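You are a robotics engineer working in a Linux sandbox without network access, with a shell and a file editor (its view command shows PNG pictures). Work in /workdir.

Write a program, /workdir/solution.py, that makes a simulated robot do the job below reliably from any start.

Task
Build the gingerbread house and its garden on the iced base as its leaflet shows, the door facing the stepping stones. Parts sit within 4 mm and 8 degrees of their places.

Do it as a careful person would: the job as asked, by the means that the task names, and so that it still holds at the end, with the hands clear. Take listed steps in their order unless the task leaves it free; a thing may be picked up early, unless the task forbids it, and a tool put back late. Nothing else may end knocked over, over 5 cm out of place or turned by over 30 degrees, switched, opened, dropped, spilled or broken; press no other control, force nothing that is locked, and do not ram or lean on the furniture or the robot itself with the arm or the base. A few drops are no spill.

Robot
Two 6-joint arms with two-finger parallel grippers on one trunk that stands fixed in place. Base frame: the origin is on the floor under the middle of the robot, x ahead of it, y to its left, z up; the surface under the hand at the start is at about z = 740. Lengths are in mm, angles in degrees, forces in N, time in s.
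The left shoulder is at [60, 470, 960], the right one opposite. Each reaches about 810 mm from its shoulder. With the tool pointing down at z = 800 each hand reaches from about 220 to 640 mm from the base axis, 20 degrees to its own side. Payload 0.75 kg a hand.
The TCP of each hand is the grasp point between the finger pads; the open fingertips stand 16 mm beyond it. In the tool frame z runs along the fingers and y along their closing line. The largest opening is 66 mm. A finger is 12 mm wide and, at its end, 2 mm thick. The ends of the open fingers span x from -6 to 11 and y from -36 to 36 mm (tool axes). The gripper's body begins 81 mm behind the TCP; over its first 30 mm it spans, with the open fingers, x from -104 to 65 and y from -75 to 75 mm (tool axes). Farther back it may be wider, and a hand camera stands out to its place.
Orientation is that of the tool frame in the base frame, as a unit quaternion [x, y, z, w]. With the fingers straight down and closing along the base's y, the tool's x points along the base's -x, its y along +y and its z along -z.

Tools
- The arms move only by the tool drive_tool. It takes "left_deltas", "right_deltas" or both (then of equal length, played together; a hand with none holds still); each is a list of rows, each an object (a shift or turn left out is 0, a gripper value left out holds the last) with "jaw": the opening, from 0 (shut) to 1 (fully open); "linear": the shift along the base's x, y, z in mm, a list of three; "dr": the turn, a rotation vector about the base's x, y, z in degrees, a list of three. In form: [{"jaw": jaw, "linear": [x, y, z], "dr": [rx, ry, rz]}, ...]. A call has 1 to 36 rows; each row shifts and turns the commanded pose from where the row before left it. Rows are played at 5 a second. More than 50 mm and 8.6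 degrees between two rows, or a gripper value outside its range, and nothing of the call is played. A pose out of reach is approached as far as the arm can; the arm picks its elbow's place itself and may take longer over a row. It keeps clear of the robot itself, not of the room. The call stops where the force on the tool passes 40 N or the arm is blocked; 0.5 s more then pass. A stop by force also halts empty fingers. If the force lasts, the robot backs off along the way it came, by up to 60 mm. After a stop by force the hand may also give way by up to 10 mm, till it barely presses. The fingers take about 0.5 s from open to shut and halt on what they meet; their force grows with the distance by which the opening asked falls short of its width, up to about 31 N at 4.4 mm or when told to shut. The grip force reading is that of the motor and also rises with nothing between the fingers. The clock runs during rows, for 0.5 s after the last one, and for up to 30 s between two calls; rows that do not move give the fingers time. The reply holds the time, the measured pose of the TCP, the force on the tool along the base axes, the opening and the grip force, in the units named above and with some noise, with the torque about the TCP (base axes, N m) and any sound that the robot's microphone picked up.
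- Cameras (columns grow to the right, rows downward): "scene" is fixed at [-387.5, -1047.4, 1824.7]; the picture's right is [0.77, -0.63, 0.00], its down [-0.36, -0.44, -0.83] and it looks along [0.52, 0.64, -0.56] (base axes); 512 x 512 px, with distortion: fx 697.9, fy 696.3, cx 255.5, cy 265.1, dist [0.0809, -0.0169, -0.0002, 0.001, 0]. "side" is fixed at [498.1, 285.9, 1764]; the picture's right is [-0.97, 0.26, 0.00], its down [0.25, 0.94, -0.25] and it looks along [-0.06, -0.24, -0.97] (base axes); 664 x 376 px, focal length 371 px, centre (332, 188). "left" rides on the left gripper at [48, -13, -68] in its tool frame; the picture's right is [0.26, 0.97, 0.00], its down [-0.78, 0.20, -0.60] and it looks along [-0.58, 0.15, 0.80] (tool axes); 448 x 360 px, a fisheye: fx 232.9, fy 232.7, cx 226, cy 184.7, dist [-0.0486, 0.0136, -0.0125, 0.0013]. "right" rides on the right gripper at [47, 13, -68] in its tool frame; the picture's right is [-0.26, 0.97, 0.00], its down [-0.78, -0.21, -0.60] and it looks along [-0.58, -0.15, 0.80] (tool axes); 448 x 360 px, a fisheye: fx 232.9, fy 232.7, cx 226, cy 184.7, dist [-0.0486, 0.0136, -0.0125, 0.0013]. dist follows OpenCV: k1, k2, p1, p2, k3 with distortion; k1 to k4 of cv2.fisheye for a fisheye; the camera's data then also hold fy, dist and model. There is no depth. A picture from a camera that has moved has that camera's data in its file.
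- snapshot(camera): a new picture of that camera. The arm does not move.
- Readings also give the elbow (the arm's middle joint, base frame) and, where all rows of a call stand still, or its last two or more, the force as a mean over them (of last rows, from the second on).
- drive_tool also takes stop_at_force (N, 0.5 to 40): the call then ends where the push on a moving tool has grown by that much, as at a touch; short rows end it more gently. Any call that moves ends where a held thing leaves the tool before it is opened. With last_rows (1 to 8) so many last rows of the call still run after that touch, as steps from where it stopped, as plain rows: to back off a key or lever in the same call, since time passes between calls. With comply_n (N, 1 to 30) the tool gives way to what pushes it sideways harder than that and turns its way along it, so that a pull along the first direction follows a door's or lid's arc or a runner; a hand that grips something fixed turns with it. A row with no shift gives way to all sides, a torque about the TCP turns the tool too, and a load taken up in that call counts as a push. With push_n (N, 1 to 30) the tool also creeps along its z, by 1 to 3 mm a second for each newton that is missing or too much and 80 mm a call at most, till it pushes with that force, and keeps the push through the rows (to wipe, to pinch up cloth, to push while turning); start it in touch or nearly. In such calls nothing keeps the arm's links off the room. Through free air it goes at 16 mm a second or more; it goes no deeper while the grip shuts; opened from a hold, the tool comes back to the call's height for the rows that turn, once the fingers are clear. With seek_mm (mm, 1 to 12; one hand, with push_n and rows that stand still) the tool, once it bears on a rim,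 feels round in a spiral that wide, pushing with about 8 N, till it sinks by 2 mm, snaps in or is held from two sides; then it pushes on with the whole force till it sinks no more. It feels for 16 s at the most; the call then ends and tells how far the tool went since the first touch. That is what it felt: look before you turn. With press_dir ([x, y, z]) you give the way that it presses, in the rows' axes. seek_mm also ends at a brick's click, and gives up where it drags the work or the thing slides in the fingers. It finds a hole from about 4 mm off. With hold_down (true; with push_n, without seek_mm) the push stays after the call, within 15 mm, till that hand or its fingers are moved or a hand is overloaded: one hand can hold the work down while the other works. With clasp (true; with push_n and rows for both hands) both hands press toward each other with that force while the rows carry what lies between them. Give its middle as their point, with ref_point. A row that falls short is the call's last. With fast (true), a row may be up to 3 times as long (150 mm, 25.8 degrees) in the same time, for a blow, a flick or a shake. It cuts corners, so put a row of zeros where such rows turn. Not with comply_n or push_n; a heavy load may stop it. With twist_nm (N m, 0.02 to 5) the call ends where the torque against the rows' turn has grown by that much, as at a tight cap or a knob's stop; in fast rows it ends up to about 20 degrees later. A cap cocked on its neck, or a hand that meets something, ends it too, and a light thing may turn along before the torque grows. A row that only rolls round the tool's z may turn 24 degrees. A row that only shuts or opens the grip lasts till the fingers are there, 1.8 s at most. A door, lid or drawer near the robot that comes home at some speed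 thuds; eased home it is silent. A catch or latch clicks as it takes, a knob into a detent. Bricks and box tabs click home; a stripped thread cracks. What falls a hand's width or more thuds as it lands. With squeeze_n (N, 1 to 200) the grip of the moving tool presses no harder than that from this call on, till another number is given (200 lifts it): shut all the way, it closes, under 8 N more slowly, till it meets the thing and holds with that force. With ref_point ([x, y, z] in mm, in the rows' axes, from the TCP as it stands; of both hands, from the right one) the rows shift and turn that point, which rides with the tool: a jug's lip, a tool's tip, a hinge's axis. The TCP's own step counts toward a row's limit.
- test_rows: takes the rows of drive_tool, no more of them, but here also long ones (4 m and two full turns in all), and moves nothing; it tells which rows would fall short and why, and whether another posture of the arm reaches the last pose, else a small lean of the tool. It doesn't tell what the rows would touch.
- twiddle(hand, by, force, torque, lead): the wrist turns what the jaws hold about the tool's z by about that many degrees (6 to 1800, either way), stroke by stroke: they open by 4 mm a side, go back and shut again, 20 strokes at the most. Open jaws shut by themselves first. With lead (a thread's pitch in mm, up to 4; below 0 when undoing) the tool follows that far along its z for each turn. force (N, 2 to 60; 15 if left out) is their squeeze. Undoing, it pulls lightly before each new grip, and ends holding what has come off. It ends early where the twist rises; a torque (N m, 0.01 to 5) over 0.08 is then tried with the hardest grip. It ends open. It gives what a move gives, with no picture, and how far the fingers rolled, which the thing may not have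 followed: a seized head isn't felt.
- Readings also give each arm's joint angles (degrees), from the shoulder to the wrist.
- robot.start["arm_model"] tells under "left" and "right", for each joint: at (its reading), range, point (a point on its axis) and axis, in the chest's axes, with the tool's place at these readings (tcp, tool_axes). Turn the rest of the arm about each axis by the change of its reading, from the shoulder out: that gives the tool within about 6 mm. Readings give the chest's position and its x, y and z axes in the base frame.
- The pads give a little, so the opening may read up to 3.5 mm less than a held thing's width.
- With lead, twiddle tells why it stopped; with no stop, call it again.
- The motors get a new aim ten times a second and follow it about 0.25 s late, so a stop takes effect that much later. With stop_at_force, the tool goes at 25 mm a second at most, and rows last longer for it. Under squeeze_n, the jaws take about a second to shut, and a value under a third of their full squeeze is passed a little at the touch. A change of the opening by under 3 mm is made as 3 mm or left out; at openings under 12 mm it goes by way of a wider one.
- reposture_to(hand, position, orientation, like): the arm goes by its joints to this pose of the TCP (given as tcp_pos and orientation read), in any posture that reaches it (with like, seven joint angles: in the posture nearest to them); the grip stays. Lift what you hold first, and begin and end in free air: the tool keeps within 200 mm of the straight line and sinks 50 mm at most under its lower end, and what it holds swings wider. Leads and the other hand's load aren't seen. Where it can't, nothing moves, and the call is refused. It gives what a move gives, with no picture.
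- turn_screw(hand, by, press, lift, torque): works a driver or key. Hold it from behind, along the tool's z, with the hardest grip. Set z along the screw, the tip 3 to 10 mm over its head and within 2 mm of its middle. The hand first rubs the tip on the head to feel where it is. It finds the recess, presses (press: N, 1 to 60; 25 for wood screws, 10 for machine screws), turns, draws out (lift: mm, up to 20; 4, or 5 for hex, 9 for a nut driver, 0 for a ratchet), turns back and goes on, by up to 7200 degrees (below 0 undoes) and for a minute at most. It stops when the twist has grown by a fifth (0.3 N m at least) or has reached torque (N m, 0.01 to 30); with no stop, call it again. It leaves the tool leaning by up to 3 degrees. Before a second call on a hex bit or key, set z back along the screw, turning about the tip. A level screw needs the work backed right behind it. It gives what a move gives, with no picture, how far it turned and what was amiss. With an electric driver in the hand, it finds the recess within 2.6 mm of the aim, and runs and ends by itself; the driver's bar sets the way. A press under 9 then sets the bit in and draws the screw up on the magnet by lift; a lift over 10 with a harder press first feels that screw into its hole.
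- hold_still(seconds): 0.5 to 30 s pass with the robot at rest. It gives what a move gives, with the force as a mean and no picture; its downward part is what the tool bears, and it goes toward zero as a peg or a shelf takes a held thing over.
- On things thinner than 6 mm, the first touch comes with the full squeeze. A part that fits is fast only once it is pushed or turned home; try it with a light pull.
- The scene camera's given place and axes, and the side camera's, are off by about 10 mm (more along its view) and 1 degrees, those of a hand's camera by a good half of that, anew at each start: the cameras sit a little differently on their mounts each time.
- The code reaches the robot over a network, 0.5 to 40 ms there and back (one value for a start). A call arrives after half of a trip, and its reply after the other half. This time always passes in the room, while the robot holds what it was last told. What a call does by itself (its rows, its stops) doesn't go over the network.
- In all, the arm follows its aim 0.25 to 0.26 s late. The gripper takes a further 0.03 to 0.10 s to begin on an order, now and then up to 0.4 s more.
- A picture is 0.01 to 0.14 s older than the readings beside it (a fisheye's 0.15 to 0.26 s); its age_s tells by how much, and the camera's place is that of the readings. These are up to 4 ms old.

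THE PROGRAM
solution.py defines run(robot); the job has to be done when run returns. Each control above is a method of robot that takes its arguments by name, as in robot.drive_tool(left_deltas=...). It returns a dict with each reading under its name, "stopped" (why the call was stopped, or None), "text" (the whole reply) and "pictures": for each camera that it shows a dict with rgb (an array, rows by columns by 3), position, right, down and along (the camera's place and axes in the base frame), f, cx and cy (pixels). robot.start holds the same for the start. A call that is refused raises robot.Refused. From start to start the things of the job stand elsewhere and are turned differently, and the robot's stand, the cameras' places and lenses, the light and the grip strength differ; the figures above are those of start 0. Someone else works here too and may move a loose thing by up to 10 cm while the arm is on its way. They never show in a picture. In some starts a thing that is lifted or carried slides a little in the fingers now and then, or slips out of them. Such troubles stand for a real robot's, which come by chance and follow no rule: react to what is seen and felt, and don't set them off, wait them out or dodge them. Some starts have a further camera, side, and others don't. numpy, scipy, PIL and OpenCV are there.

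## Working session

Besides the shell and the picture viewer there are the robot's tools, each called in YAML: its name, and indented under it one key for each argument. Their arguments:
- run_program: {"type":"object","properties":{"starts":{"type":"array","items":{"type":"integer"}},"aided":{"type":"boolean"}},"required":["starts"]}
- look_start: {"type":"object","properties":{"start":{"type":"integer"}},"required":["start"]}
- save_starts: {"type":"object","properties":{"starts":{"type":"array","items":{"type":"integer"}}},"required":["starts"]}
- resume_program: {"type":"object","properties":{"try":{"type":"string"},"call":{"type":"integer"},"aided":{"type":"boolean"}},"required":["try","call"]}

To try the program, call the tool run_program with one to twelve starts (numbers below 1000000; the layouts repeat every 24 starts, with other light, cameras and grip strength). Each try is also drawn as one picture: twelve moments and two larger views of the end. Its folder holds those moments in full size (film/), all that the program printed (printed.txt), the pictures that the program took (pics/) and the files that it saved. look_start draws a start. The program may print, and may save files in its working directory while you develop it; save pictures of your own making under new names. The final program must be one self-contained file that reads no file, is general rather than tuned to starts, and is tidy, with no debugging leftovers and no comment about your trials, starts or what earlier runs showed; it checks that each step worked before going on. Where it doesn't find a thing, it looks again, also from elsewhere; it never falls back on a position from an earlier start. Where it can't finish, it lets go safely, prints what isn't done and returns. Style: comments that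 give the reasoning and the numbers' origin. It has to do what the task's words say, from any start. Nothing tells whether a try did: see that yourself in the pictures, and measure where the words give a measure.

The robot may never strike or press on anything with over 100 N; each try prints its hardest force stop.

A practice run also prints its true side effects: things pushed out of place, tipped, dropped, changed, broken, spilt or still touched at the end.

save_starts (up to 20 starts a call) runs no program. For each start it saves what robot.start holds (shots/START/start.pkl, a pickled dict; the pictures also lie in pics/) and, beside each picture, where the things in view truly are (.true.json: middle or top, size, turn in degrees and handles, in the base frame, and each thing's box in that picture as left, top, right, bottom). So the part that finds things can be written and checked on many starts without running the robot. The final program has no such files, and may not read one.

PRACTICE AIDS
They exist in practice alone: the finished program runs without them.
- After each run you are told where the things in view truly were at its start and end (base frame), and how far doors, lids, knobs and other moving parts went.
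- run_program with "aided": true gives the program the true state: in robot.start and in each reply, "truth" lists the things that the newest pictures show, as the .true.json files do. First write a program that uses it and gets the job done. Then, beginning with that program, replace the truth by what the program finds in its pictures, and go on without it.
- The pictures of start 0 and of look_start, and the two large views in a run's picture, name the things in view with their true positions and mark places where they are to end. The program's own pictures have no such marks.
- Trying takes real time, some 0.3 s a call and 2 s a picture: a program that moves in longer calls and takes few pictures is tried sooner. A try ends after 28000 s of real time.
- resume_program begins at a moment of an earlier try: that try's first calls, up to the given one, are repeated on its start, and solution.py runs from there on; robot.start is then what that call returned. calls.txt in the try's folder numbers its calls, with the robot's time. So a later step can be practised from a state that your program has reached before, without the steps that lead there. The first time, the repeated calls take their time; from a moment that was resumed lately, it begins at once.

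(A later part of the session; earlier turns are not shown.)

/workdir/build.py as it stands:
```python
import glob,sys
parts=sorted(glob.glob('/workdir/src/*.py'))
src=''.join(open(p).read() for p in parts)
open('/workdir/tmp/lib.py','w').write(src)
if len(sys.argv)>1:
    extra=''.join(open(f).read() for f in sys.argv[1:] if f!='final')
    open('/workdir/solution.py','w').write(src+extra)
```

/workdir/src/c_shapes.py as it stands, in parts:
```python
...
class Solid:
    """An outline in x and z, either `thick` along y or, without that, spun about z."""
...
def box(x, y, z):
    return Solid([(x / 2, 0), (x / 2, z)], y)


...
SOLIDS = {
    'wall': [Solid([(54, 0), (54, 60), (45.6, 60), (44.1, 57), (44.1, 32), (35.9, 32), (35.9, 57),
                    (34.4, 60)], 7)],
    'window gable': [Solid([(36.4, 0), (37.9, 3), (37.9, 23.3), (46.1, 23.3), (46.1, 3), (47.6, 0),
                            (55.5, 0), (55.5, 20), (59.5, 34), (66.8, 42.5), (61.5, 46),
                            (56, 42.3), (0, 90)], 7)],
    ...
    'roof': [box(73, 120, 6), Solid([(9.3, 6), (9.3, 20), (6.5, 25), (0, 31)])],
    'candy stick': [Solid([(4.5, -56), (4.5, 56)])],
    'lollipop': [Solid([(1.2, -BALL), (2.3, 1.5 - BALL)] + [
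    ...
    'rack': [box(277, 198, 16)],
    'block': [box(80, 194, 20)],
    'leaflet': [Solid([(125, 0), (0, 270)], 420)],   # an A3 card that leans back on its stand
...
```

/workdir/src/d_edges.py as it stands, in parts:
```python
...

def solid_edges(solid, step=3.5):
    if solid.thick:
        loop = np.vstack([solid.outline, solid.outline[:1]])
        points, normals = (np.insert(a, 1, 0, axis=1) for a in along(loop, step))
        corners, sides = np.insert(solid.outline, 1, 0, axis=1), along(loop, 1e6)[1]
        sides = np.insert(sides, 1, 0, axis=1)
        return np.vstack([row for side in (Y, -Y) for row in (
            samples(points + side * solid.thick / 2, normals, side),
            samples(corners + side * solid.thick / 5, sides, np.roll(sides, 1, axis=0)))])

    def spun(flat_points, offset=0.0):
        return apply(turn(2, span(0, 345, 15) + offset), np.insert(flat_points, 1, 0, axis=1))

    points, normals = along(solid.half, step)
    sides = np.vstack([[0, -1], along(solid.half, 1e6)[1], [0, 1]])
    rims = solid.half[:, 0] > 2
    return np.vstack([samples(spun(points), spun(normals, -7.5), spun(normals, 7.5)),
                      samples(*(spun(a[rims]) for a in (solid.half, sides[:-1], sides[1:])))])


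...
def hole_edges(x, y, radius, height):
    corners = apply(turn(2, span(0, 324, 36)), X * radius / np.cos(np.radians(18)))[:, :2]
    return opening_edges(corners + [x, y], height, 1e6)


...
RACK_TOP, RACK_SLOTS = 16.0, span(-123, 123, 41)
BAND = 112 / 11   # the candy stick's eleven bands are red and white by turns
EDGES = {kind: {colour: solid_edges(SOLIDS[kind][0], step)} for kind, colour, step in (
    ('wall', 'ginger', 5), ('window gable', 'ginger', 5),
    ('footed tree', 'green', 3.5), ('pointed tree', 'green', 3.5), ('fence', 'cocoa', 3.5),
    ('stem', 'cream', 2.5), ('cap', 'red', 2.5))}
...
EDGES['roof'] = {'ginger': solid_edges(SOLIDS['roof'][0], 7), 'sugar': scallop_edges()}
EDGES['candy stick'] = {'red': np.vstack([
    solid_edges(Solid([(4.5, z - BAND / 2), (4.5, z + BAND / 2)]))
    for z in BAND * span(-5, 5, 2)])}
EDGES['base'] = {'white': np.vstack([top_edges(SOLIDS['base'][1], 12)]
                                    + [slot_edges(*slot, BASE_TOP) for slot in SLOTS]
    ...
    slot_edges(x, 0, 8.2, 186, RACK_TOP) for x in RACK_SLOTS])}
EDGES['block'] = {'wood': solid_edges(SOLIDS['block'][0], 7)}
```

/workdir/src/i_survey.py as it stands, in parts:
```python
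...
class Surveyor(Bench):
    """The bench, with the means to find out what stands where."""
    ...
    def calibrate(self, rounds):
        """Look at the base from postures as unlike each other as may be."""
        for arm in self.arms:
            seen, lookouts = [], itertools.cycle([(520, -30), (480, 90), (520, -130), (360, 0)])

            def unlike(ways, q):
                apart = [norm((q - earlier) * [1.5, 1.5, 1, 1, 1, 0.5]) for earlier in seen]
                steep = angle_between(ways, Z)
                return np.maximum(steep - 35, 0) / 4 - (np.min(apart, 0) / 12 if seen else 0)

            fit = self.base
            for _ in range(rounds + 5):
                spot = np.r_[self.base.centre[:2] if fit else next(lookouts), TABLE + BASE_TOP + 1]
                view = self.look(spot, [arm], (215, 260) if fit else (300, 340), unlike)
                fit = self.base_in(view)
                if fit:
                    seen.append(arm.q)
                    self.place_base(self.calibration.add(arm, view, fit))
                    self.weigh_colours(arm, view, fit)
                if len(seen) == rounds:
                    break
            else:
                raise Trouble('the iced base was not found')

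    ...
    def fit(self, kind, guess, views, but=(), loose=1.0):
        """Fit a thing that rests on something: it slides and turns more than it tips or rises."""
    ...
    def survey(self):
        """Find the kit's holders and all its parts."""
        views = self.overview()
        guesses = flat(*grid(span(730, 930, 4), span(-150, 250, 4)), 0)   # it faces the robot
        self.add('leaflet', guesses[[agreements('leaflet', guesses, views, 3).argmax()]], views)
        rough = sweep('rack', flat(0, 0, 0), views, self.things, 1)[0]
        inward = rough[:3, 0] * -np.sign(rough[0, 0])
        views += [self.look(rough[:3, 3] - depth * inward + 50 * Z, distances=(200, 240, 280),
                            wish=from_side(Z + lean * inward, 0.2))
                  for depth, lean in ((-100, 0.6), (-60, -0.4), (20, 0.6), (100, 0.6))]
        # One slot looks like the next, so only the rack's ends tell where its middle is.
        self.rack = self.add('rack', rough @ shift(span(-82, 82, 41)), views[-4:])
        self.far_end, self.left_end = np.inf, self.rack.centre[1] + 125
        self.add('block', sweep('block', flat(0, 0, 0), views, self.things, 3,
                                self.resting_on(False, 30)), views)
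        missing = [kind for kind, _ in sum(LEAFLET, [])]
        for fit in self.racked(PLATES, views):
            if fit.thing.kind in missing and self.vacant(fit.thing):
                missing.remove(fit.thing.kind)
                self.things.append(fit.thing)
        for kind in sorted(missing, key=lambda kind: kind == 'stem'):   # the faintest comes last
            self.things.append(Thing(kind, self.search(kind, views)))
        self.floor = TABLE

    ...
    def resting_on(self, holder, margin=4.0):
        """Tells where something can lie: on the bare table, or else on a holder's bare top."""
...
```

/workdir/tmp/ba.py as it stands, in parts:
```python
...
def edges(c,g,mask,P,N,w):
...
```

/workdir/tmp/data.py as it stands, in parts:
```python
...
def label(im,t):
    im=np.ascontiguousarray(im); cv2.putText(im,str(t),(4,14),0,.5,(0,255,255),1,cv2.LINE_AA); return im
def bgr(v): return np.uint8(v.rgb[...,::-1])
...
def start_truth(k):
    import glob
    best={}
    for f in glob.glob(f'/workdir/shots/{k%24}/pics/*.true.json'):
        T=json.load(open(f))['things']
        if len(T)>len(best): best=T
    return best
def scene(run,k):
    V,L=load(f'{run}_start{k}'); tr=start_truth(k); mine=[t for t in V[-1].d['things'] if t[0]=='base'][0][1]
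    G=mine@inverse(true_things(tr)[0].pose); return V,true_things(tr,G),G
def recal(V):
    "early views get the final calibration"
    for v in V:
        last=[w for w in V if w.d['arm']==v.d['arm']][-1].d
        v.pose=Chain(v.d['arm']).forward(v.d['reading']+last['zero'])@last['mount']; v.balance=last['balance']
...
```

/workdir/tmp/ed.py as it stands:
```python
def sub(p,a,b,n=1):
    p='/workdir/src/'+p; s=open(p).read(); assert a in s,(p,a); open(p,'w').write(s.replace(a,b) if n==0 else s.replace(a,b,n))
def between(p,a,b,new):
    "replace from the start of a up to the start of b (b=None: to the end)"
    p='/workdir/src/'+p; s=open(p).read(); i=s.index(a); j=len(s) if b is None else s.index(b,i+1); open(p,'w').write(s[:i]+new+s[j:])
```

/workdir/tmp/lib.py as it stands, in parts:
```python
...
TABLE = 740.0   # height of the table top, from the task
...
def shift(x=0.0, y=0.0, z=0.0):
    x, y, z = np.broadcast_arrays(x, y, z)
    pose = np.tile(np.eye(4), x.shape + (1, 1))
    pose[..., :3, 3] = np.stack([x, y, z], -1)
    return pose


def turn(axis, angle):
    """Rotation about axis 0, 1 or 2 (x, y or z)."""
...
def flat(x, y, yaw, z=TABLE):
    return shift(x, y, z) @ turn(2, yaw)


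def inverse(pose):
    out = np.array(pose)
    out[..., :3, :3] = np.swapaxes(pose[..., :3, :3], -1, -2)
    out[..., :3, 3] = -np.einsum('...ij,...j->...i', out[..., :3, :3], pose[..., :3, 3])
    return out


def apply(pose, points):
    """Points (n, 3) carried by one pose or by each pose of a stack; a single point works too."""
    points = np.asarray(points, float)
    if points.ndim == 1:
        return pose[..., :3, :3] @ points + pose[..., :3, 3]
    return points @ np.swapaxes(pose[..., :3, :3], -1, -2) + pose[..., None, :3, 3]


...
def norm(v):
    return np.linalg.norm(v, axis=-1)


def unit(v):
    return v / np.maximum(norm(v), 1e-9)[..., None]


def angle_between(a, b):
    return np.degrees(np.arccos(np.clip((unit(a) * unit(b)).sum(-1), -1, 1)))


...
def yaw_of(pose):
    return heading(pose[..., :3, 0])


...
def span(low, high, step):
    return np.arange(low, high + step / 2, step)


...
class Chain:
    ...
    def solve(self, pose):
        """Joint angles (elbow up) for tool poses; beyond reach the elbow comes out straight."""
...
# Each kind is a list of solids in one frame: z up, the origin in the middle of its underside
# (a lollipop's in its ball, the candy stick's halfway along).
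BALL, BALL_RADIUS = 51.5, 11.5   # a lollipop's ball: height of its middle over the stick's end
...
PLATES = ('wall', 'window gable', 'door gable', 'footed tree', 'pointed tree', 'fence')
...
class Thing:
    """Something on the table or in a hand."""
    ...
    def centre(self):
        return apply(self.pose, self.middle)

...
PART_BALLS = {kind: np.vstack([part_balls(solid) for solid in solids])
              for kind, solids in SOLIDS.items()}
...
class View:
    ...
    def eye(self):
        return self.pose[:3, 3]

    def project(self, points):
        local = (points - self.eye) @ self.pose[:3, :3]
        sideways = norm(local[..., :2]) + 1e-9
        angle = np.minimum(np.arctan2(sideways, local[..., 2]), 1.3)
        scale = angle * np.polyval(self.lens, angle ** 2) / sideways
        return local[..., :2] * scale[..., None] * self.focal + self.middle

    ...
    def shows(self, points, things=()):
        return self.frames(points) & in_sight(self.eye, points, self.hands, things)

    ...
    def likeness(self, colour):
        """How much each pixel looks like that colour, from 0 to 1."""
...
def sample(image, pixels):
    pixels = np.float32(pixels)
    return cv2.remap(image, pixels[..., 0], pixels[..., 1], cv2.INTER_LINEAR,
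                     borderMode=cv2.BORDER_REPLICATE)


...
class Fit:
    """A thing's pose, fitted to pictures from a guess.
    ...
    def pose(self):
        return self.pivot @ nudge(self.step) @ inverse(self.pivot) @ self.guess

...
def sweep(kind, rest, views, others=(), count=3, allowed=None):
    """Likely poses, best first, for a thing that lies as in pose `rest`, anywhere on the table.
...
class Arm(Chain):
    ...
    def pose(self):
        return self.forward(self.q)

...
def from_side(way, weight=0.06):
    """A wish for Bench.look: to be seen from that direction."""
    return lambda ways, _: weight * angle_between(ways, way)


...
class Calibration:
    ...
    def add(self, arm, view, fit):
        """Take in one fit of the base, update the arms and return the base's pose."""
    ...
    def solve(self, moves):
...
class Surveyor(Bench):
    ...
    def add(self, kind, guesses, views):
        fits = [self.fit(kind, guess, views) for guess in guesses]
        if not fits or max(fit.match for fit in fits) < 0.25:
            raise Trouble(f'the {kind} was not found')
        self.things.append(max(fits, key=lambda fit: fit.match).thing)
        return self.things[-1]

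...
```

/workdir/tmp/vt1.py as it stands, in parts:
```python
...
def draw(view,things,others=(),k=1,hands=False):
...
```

View /workdir/tmp/a.png

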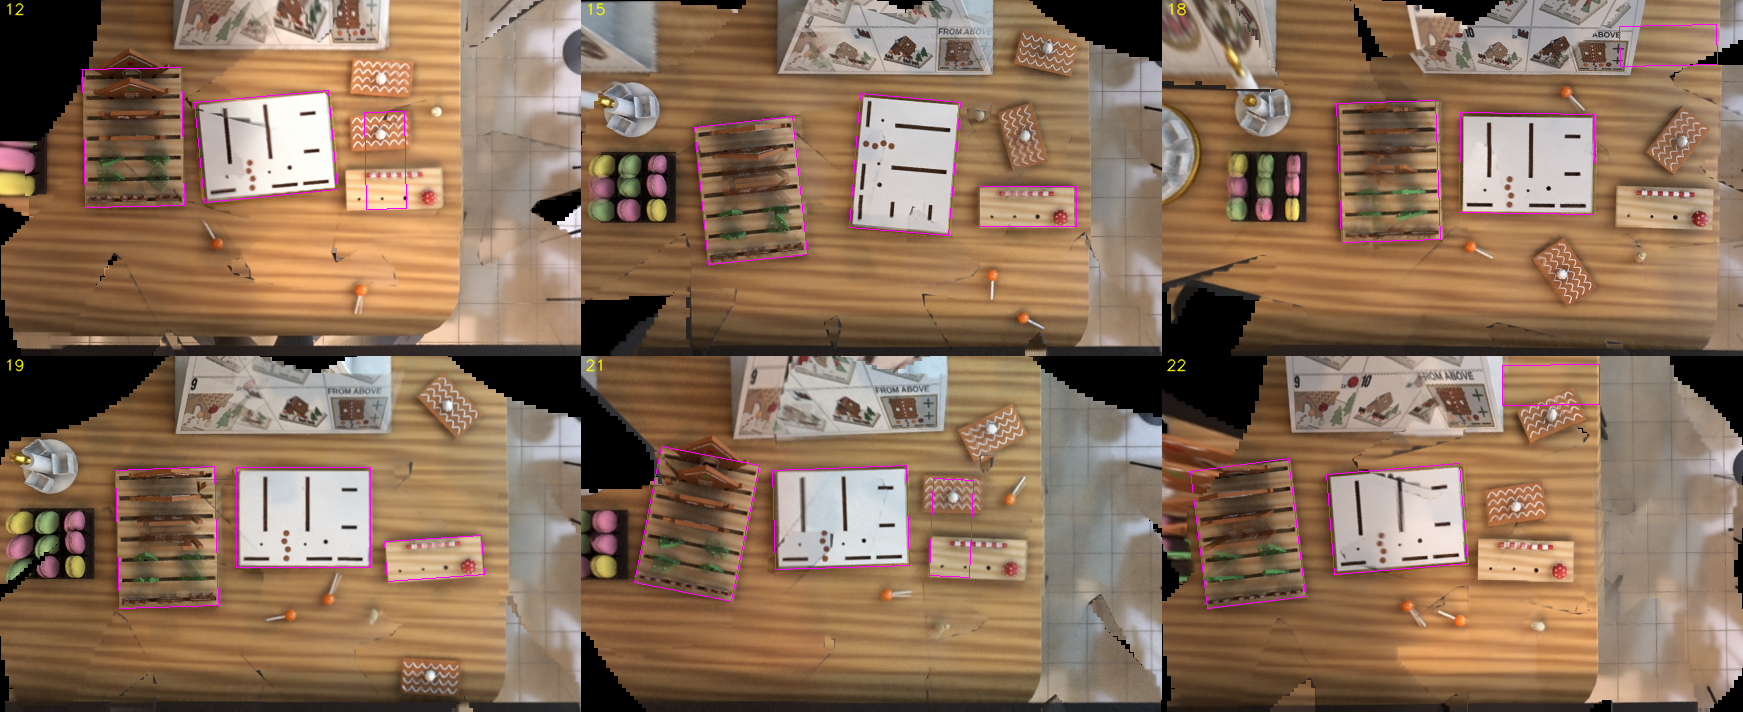

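```bash
cd /workdir/tmp; cat > d8.py <<'E'
from data import *
ims=[]
for k in (13,14,15,17,19,20,23):
    V,T,G=scene('021',k); recal(V); D={kind:P for kind,P,_,_ in V[-1].d['things']}
    B=D['block']; B=B@turn(2,180) if B[0,0]<0 else B
    print(k,B[:3,3],round(yaw_of(B)),'stick',(inverse(B)@D['candy stick'])[:3,3],(inverse(B)@D['candy stick'])[:3,2],'cap',(inverse(B)@D['cap'])[:3,3])
    v=sorted([v for v in V if v.shows(apply(B,[[0,0,20]]))[0]],key=lambda v:norm(v.eye-B[:3,3]))[0]
    x,y=np.meshgrid(span(-50,50,.4)[::-1],span(-110,110,.4)[::-1],indexing='ij'); P=apply(B,np.c_[x.ravel(),y.ravel(),0*x.ravel()+20]).reshape(*x.shape,3)
    ims.append(label(np.uint8(sample(v.rgb,v.project(P)))[...,::-1],k))
tile(ims[:6],3)
E
python3 d8.py
```

```text
13 [ 399.15 -275.38  740.  ] -3 stick [26.89 -0.75 21.82] [0.02 1.   0.01] cap [-18.72 -68.65  23.32]
14 [ 471.09 -228.21  740.09] 7 stick [27.84 -2.49 20.07] [-0.01 -1.    0.01] cap [-18.34 -70.21  23.25]
15 [ 446.22 -333.14  740.1 ] 0 stick [27.31  3.87 19.53] [ 0.   -1.    0.01] cap [-17.97 -64.88  22.21]
17 [ 420.63 -249.94  740.09] -1 stick [27.35  2.05 19.69] [0.02 1.   0.01] cap [-20.35 -64.16  22.15]
19 [ 455.15 -309.25  739.86] 4 stick [27.92  1.57 20.53] [ 0. -1.  0.] cap [-18.62 -66.    21.31]
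20 [ 370.6  -299.98  739.83] 18 stick [27.94 -2.03 22.35] [ 0.01  1.   -0.  ] cap [-18.6  -68.94  24.1 ]
23 [ 464.38 -284.41  740.11] 7 stick [27.9  2.1 21.6] [-0.   -1.   -0.03] cap [-17.92 -65.52  23.77]
```

View /workdir/tmp/a.png

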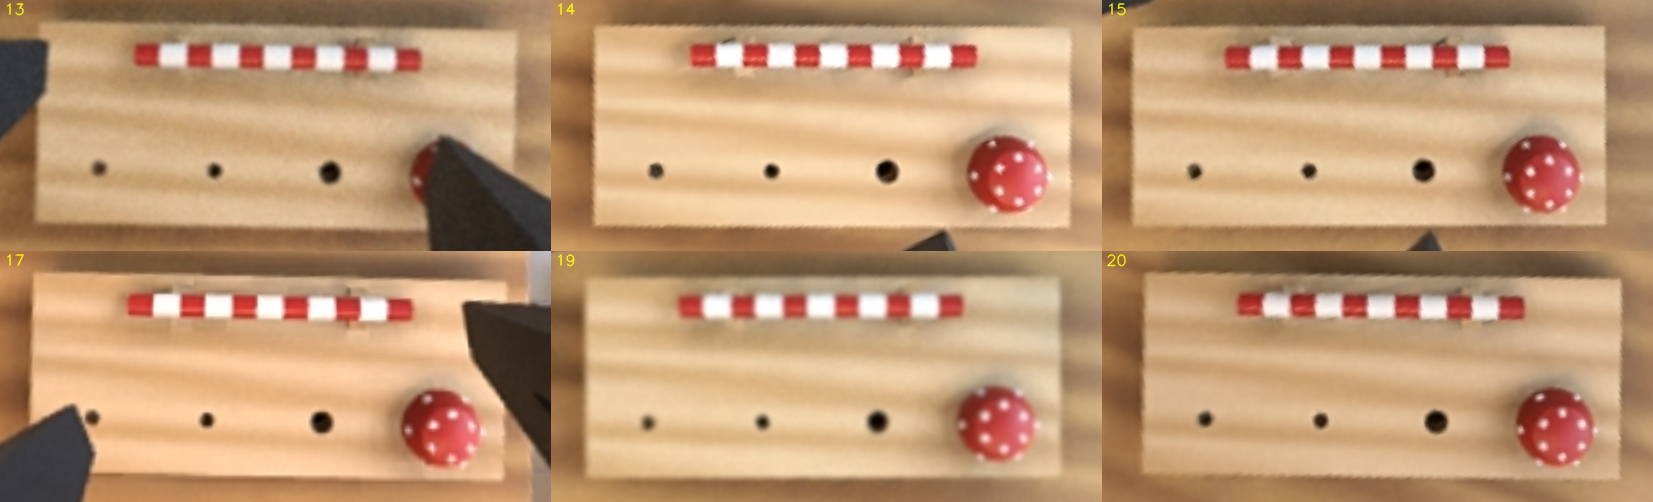

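```bash
cd /workdir/tmp; cat > d9.py <<'E'
from data import *
import collections
R=collections.defaultdict(list)
for k in (12,13,14,15,17,18,19,20,21,22,23):
    V,T,G=scene('021',k); recal(V); TH=[Thing(a,b) for a,b,_,_ in V[-1].d['things']]
    for t in TH:
        if t.kind not in('candy stick','cap','roof','lollipop','stem') or t.pose[2,3]<100: continue
        rays=[]
        for v in V:
            if norm(v.eye-t.centre)>420 or not v.shows(apply(t.pose,PART_BALLS[t.kind][:,:3])).all(): continue
            P=shift(*t.centre) if t.kind!='lollipop' else shift(*t.pose[:3,3])
            f=Fit(t.kind,t.pose,[v],[3,3,4,.3,.3,2],[o for o in TH if o is not t],P)
            c=f.thing.centre if t.kind!='lollipop' else f.pose[:3,3]
            if f.match>.55: rays.append((v.eye,unit(c-v.eye),norm(c-v.eye)))
        if len(rays)<2: continue
        A=sum(np.eye(3)-np.outer(d,d) for e,d,r in rays); b=sum((np.eye(3)-np.outer(d,d))@e for e,d,r in rays)
        if np.linalg.eigvalsh(A)[0]<.15: continue
        c=np.linalg.solve(A,b); e,d,r=min(rays,key=lambda r:r[2])
        R[t.kind].append((c[2]-TABLE,norm(c-e)/r,len(rays)))
for k,v in R.items(): v=np.array(v); print(k,len(v),np.median(v,0),v.std(0),'model middle',Thing(k,np.eye(4)).middle)
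E
python3 d9.py
```

```text
candy stick 9 [23.93  0.98 10.  ] [1.16 0.   1.71] model middle [0. 0. 0.]
lollipop 21 [11.66  0.99 11.  ] [0.83 0.01 3.47] model middle [  0.   0. -20.]
cap 10 [28.2  1.   9.5] [1.25 0.02 2.15] model middle [0.  0.  6.5]
stem 9 [24.27  1.    5.  ] [0.93 0.01 2.47] model middle [ 0.   0.  21.3]
roof 16 [19.47  0.98  5.  ] [1.19 0.01 1.61] model middle [ 0.   0.  15.5]
```

```bash
cd /workdir/tmp; cat > d10.py <<'E'
from data import *
tr=start_truth(13); seen=set()
for t in tr:
    if t['name'] not in seen: seen.add(t['name']); print({k:v for k,v in t.items() if k!='box'})
ims=[]
for k in (13,14):
    V,T,G=scene('021',k); recal(V); TH=[Thing(a,b) for a,b,_,_ in V[-1].d['things']]; print(G[:3,3])
    for kind in ('roof','cap','stem'):
      t=[t for t in TH if t.kind==kind][0]
      W=[v for v in V if v.shows(apply(t.pose,PART_BALLS[t.kind][:,:3])).all() and norm(v.eye-t.centre)<400]
      W=sorted(W,key=lambda v:angle_between(v.eye-t.centre,Z)); print(kind,t.pose[2,3])
      for v in (W[0],W[-1]):
        im=draw(v,[t],TH,k=6); p=(v.project(t.centre[None])[0]+.5)*6; r=400 if kind=='roof' else 200
        ims.append(cv2.resize(cv2.getRectSubPix(im,(r*2,r*2),tuple(map(float,p))),(300,300),interpolation=cv2.INTER_AREA))
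tile(ims,6)
E
python3 d10.py
```

```text
{'name': 'iced base', 'centre': [527.0, -49.0, 749.0], 'size': [268.0, 200.0, 18.0], 'yaw': -179.0, 'tilt': 0, 'foot_top_z': [740.0, 758.0]}
{'name': 'side wall', 'centre': [532.0, 215.0, 775.0], 'size': [108.0, 7.0, 60.0], 'yaw': -103.0, 'tilt': 0, 'foot_top_z': [745.0, 805.0]}
{'name': 'footed tree half', 'centre': [462.0, 277.0, 779.0], 'size': [52.0, 6.0, 67.0], 'yaw': -103.0, 'tilt': 0, 'foot_top_z': [745.0, 812.0]}
{'name': 'pointed tree half', 'centre': [442.0, 189.0, 782.0], 'size': [52.0, 6.0, 74.0], 'yaw': -103.0, 'tilt': 0, 'foot_top_z': [745.0, 819.0]}
{'name': 'door gable', 'centre': [652.0, 187.0, 791.0], 'size': [135.0, 7.0, 90.0], 'yaw': -103.0, 'tilt': 0, 'foot_top_z': [745.0, 836.0]}
{'name': 'window gable', 'centre': [612.0, 196.0, 791.0], 'size': [135.0, 7.0, 90.0], 'yaw': -103.0, 'tilt': 0, 'foot_top_z': [745.0, 836.0]}
{'name': 'chocolate fence', 'centre': [427.0, 306.0, 764.0], 'size': [50.0, 6.0, 38.0], 'yaw': -103.0, 'tilt': 0, 'foot_top_z': [745.0, 783.0]}
{'name': 'lollipop', 'centre': [307.0, -306.0, 747.0], 'size': [23.0, 23.0, 63.0], 'yaw': 15.0, 'tilt': 80, 'foot_top_z': [728.0, 767.0]}
{'name': 'roof panel', 'centre': [545.0, -286.0, 755.0], 'size': [73.0, 120.0, 31.0], 'yaw': -16.0, 'tilt': 0, 'foot_top_z': [740.0, 771.0]}
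[4.85 9.55 0.03]
roof 742.7825244743334
cap 763.3101020174469
stem 743.5111057403471
[5.72 2.39 0.61]
roof 741.506594986943
cap 763.3515492680242
stem 744.5546016757133
```

View /workdir/tmp/a.png

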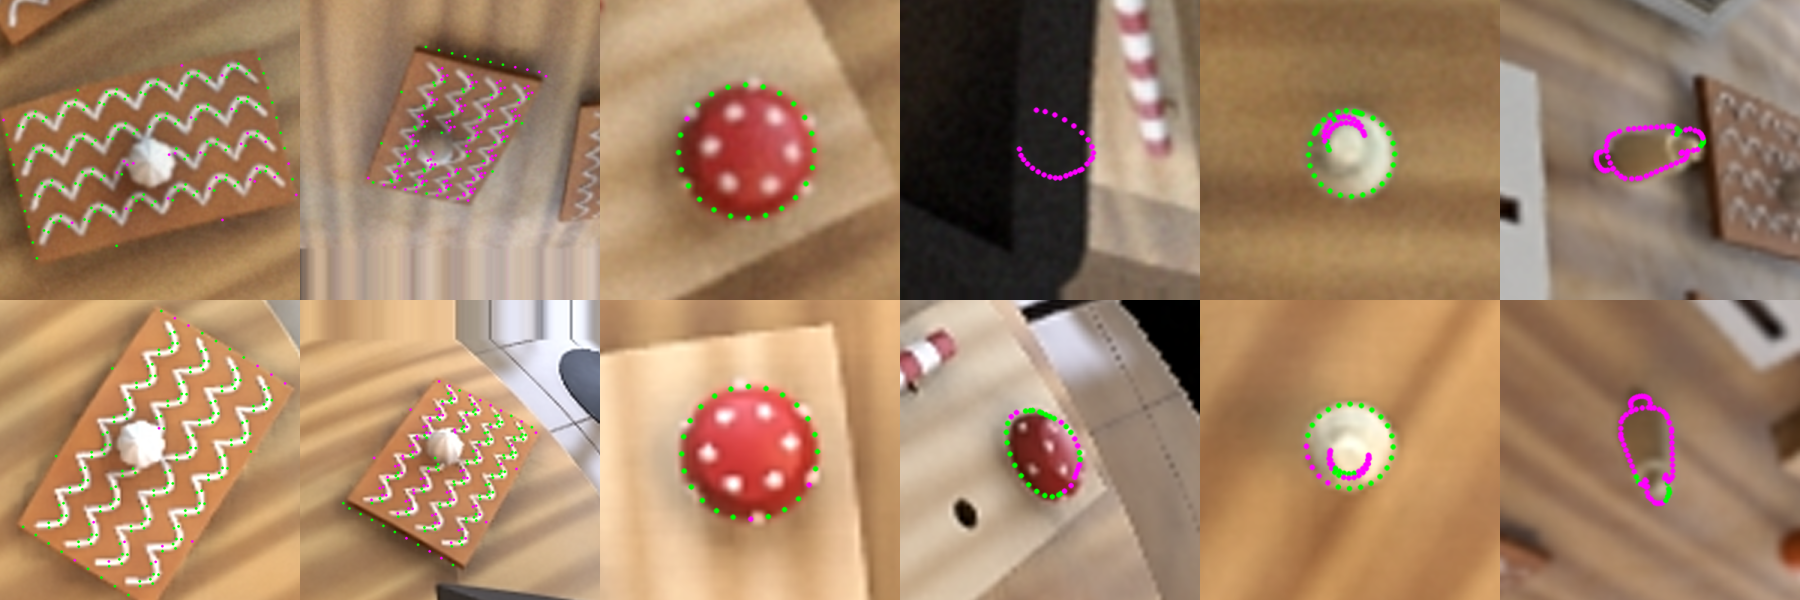

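```bash
cd /workdir/tmp; cat > d10.py <<'E'
from data import *
ims=[]
for k in (12,15,19,23):
    V,T,G=scene('021',k); recal(V); TH=[Thing(a,b) for a,b,_,_ in V[-1].d['things']]
    F=[t for t in T if t.kind=='fence']; c=np.mean([t.centre for t in F],0); rack=[t for t in TH if t.kind=='rack'][0]
    print(k,[ (inverse(rack.pose)@t.pose)[:2,3].round() for t in T if t.kind in PLATES])
    W=sorted([v for v in V if v.shows(c[None])[0]],key=lambda v:norm(v.eye-c))[:2]
    for v in W:
        p=v.project(c[None])[0]; 
        for im in (bgr(v),np.uint8(np.dstack([v.likeness('cocoa')]*3)*255)):
            ims.append(label(cv2.resize(cv2.getRectSubPix(im,(220,220),tuple(map(float,p))),(400,400),interpolation=cv2.INTER_CUBIC),'%d %d'%(k,norm(v.eye-c))))
tile(ims,4)
E
python3 d10.py
```

```text
12 [array([-3., -0.]), array([ 79., -46.]), array([79., 44.]), array([-44.,   0.]), array([39., 45.]), array([ 38., -45.]), array([-126.,    1.]), array([-85.,   0.]), array([120., -67.]), array([120.,  -1.]), array([121.,  65.])]
15 [array([ 1., -1.]), array([ 83., -46.]), array([83., 44.]), array([-40.,  -1.]), array([42., 44.]), array([ 41., -46.]), array([-122.,   -1.]), array([-82.,  -1.]), array([124., -67.]), array([124.,  -1.]), array([123.,  65.])]
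19 [array([-1., -0.]), array([ 82., -46.]), array([82., 44.]), array([-42.,  -0.]), array([41., 44.]), array([ 41., -46.]), array([-124.,   -1.]), array([-83.,   0.]), array([123., -67.]), array([123.,  -1.]), array([124.,  65.])]
23 [array([-3., -1.]), array([ 78., -46.]), array([79., 44.]), array([-44.,  -1.]), array([38., 43.]), array([ 37., -47.]), array([-126.,    0.]), array([-85.,  -1.]), array([120., -67.]), array([120.,  -1.]), array([120.,  65.])]
```

View /workdir/tmp/a.png

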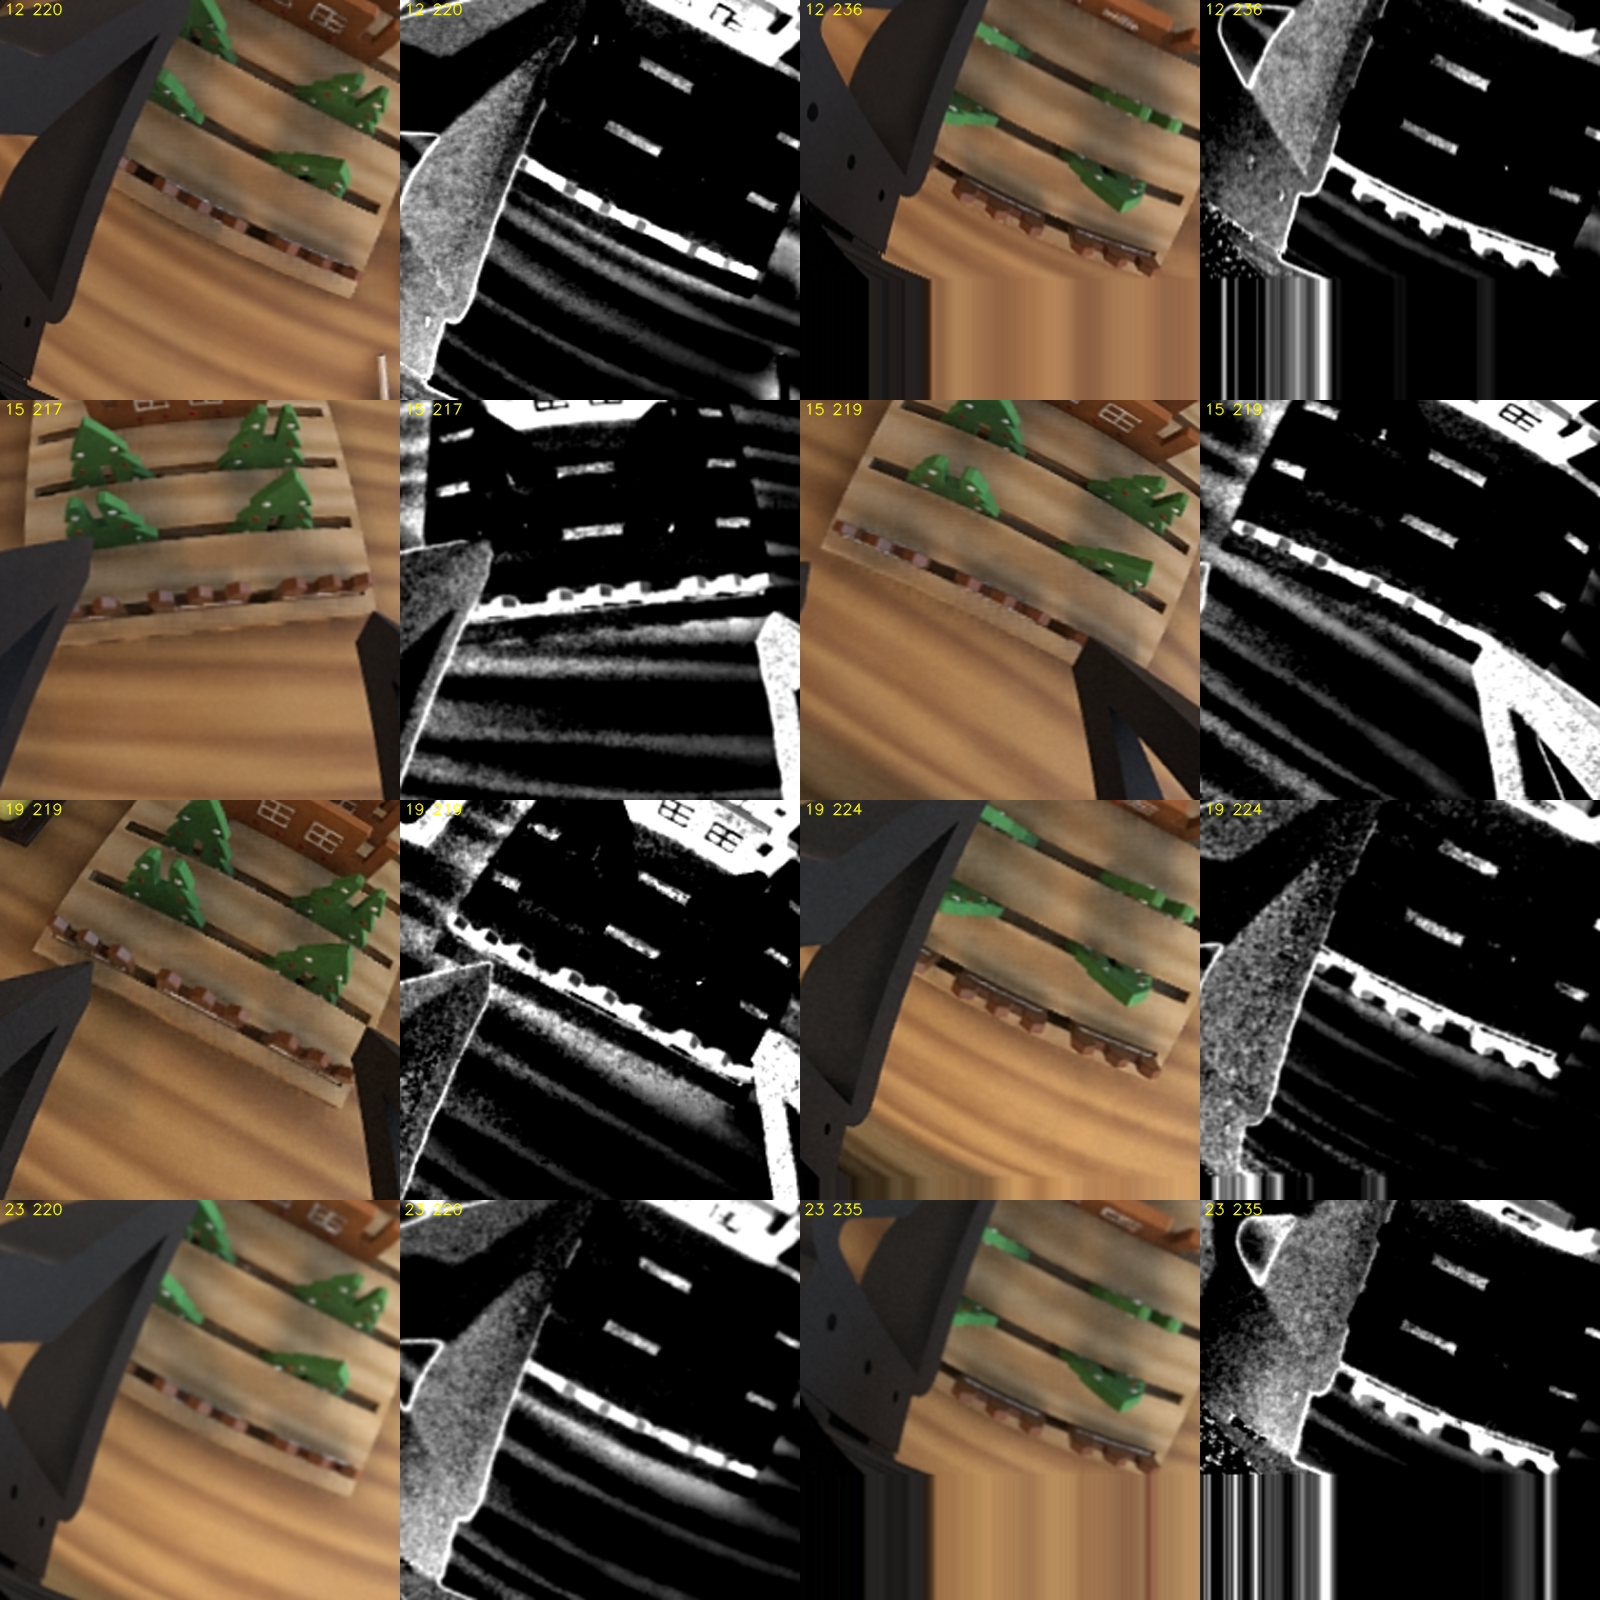

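```bash
cd /workdir/tmp; cat > d10.py <<'E'
from data import *
ims=[]
for k in (12,15):
    V,T,G=scene('021',k); recal(V); TH=[Thing(a,b) for a,b,_,_ in V[-1].d['things']]
    rack=[t for t in TH if t.kind=='rack'][0]
    for v in V[18:22]:
        print(v.d['arm'],(v.eye-rack.centre).round(),v.pose[:3,2].round(2))
        ims.append(draw(v,[t for t in T if t.kind=='fence'],T+[rack]))
tile(ims,4)
E
python3 d10.py
```

```text
left [-238.   -3.  239.] [ 0.44 -0.24 -0.87]
left [  7.  -3. 232.] [-0.55 -0.14 -0.82]
left [-118.   -2.  238.] [ 0.35 -0.14 -0.93]
left [-40.   1. 239.] [ 0.35 -0.14 -0.93]
left [-165.  -13.  231.] [ 0.07 -0.   -1.  ]
left [ 10.  -6. 232.] [-0.55 -0.14 -0.82]
left [-47.   1. 229.] [ 0.1  -0.14 -0.99]
left [ 32.  10. 231.] [ 0.1  -0.14 -0.99]
```

View /workdir/tmp/a.png

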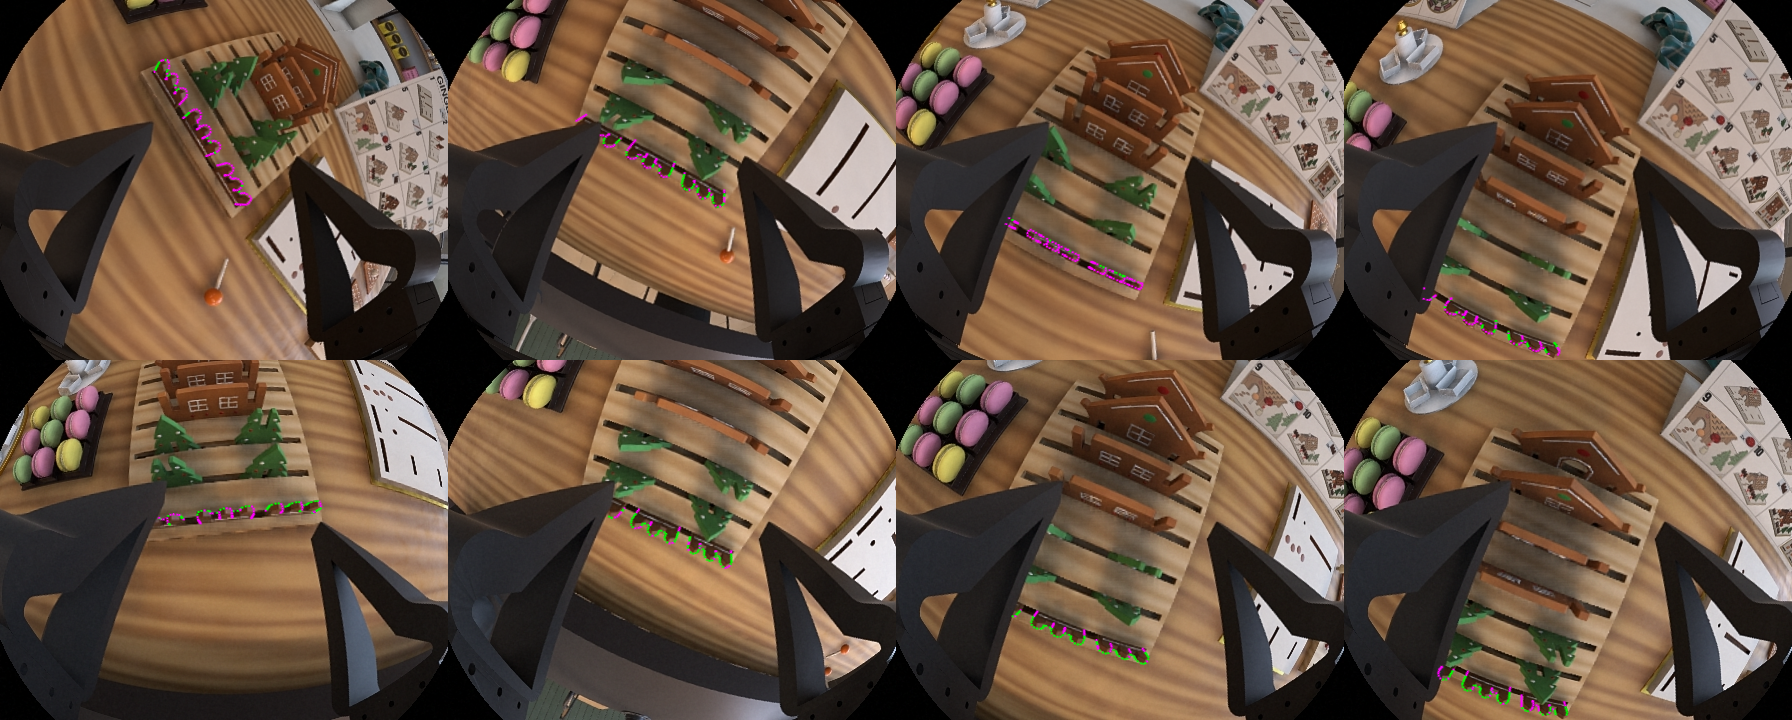

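```bash
cd /workdir/tmp; cat > p.py <<'E'
from ed import *
sub('c_shapes.py',"Solid([(4.5, -56), (4.5, 56)])","Solid([(4.5, -55), (4.5, 55)])")
sub('c_shapes.py',"box(80, 194, 20)","box(80, 190, 20)")
between('d_edges.py',"BAND = 112","EDGES = {","")
between('d_edges.py',"EDGES['candy stick']","EDGES['base']","""EDGES['candy stick'] = {'red': np.vstack([   # bands of 10 mm, red and white by turns
    solid_edges(Solid([(4.5, z - 5), (4.5, z + 5)])) for z in span(-50, 50, 20)])}
""")
between('d_edges.py',"EDGES['block']",None,"""# The block is nearly of the table's colour; its holes and the sweets on it make it stand out.
EDGES['block'] = {
    'wood': np.vstack([solid_edges(SOLIDS['block'][0], 9)] + [
        hole_edges(-18, y, radius, 20) for y, radius in ((69, 2.8), (23, 2.8), (-23, 4.4))]),
    'red': np.vstack([placed(shift(27.5, 0, 24.5) @ turn(0, 90), EDGES['candy stick']['red']),
                      placed(shift(-18, -68, 20), EDGES['cap']['red'])])}
""")
sub('d_edges.py',"def solid_edges(","""def placed(pose, edges):
    first, second = (edges[:, k:k + 3] @ pose[:3, :3].T for k in (3, 6))
    return np.c_[apply(pose, edges[:, :3]), first, second, edges[:, 9]]


def solid_edges(""")
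sub('i_survey.py',"""distances=(200, 240, 280),
                            wish=from_side(Z + lean * inward, 0.2))
                  for depth, lean in ((-100, 0.6), (-60, -0.4), (20, 0.6), (100, 0.6))]""","""distances=(200, 240, 280),
                            wish=from_side(Z + lean * inward, 0.4))
                  for depth, lean in ((-110, 1.1), (-60, 0.6), (20, 0.6), (100, 0.6))]""")
sub('i_survey.py',"(215, 260) if fit else (300, 340)","(215, 260, 340) if fit else (300, 380)")
E
python3 p.py; cd ..; python3 build.py; cd tmp; cat > d11.py <<'E'
from data import *
import sys
for k in map(int,sys.argv[1:]):
    if k==16: continue
    V,T,G=scene('020' if k<12 else '021',k); recal(V); W=V[-10:] if k<12 else V[8:18]
    b=Surveyor.__new__(Surveyor); b.things=[T[0]]; b.left_end=np.inf
    g=sweep('block',flat(0,0,0),W,b.things,3,b.resting_on(False,30)); f=[b.fit('block',p,W) for p in g]
    print(k,[(x.pose[:2,3].round(),round(yaw_of(x.pose)),round(x.match,2)) for x in f])
E
python3 d11.py $(seq 0 2 23) > o1 & python3 d11.py $(seq 1 2 23) > o2; wait; cat o1 o2 | sed 's/array//g'
```

```text
0 [(([ 400., -177.]), 0, np.float64(0.64)), (([ 455., -177.]), -179, np.float64(0.4)), (([ 400., -137.]), 1, np.float64(0.21))]
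2 [(([ 442., -238.]), 3, np.float64(0.56)), (([ 497., -235.]), -177, np.float64(0.34)), (([ 440., -199.]), 3, np.float64(0.23))]
4 [(([ 353., -218.]), -33, np.float64(0.43)), (([ 399., -249.]), 148, np.float64(0.28)), (([512., 314.]), 9, np.float64(0.07))]
6 [(([ 456., -231.]), -1, np.float64(0.53)), (([ 511., -232.]), 179, np.float64(0.38)), (([ 456., -271.]), -1, np.float64(0.23))]
8 [(([ 443., -334.]), 1, np.float64(0.55)), (([ 498., -333.]), -179, np.float64(0.35)), (([ 444., -376.]), 2, np.float64(0.26))]
10 [(([ 412., -330.]), 22, np.float64(0.44)), (([ 463., -310.]), -159, np.float64(0.26)), (([ 427., -368.]), 24, np.float64(0.19))]
12 [(([ 483., -226.]), 1, np.float64(0.59)), (([ 538., -225.]), -178, np.float64(0.39)), (([ 482., -186.]), 1, np.float64(0.26))]
14 [(([ 472., -230.]), 7, np.float64(0.65)), (([ 526., -224.]), -173, np.float64(0.43)), (([ 467., -191.]), 8, np.float64(0.27))]
18 [(([ 446., -443.]), -2, np.float64(0.6)), (([ 501., -445.]), 178, np.float64(0.42)), (([ 445., -483.]), -2, np.float64(0.27))]
20 [(([ 372., -302.]), 17, np.float64(0.62)), (([ 424., -285.]), -163, np.float64(0.39)), (([ 384., -340.]), 17, np.float64(0.3))]
22 [(([ 452., -166.]), -1, np.float64(0.59)), (([ 507., -168.]), 179, np.float64(0.37)), (([ 451., -207.]), -1, np.float64(0.27))]
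1 [(([ 494., -179.]), -21, np.float64(0.49)), (([ 546., -200.]), 158, np.float64(0.29)), (([ 510., -141.]), -22, np.float64(0.2))]
3 [(([ 450., -222.]), 0, np.float64(0.59)), (([ 505., -222.]), -180, np.float64(0.39)), (([ 450., -182.]), 0, np.float64(0.26))]
5 [(([ 451., -176.]), 0, np.float64(0.6)), (([ 506., -177.]), 180, np.float64(0.41)), (([ 451., -136.]), 0, np.float64(0.26))]
7 [(([ 491., -289.]), -1, np.float64(0.67)), (([ 546., -290.]), 179, np.float64(0.45)), (([ 492., -249.]), -1, np.float64(0.3))]
9 [(([ 454., -292.]), -3, np.float64(0.44)), (([ 509., -295.]), 177, np.float64(0.29)), (([ 456., -251.]), -3, np.float64(0.22))]
11 [(([ 464., -231.]), 0, np.float64(0.59)), (([ 519., -231.]), -180, np.float64(0.41)), (([ 464., -191.]), 0, np.float64(0.28))]
13 [(([ 399., -274.]), -4, np.float64(0.49)), (([ 454., -277.]), 178, np.float64(0.31)), (([ 401., -235.]), -3, np.float64(0.22))]
15 [(([ 446., -330.]), 0, np.float64(0.74)), (([ 501., -330.]), 180, np.float64(0.53)), (([ 446., -290.]), 0, np.float64(0.31))]
17 [(([ 420., -247.]), -3, np.float64(0.62)), (([ 475., -250.]), 177, np.float64(0.42)), (([ 422., -207.]), -2, np.float64(0.27))]
19 [(([ 455., -307.]), 4, np.float64(0.51)), (([ 510., -303.]), -176, np.float64(0.34)), (([ 453., -267.]), 4, np.float64(0.23))]
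21 [(([ 457., -232.]), -2, np.float64(0.66)), (([ 512., -235.]), 178, np.float64(0.43)), (([ 455., -272.]), -3, np.float64(0.28))]
23 [(([ 464., -282.]), 7, np.float64(0.65)), (([ 519., -275.]), -173, np.float64(0.44)), (([ 460., -242.]), 7, np.float64(0.3))]
```

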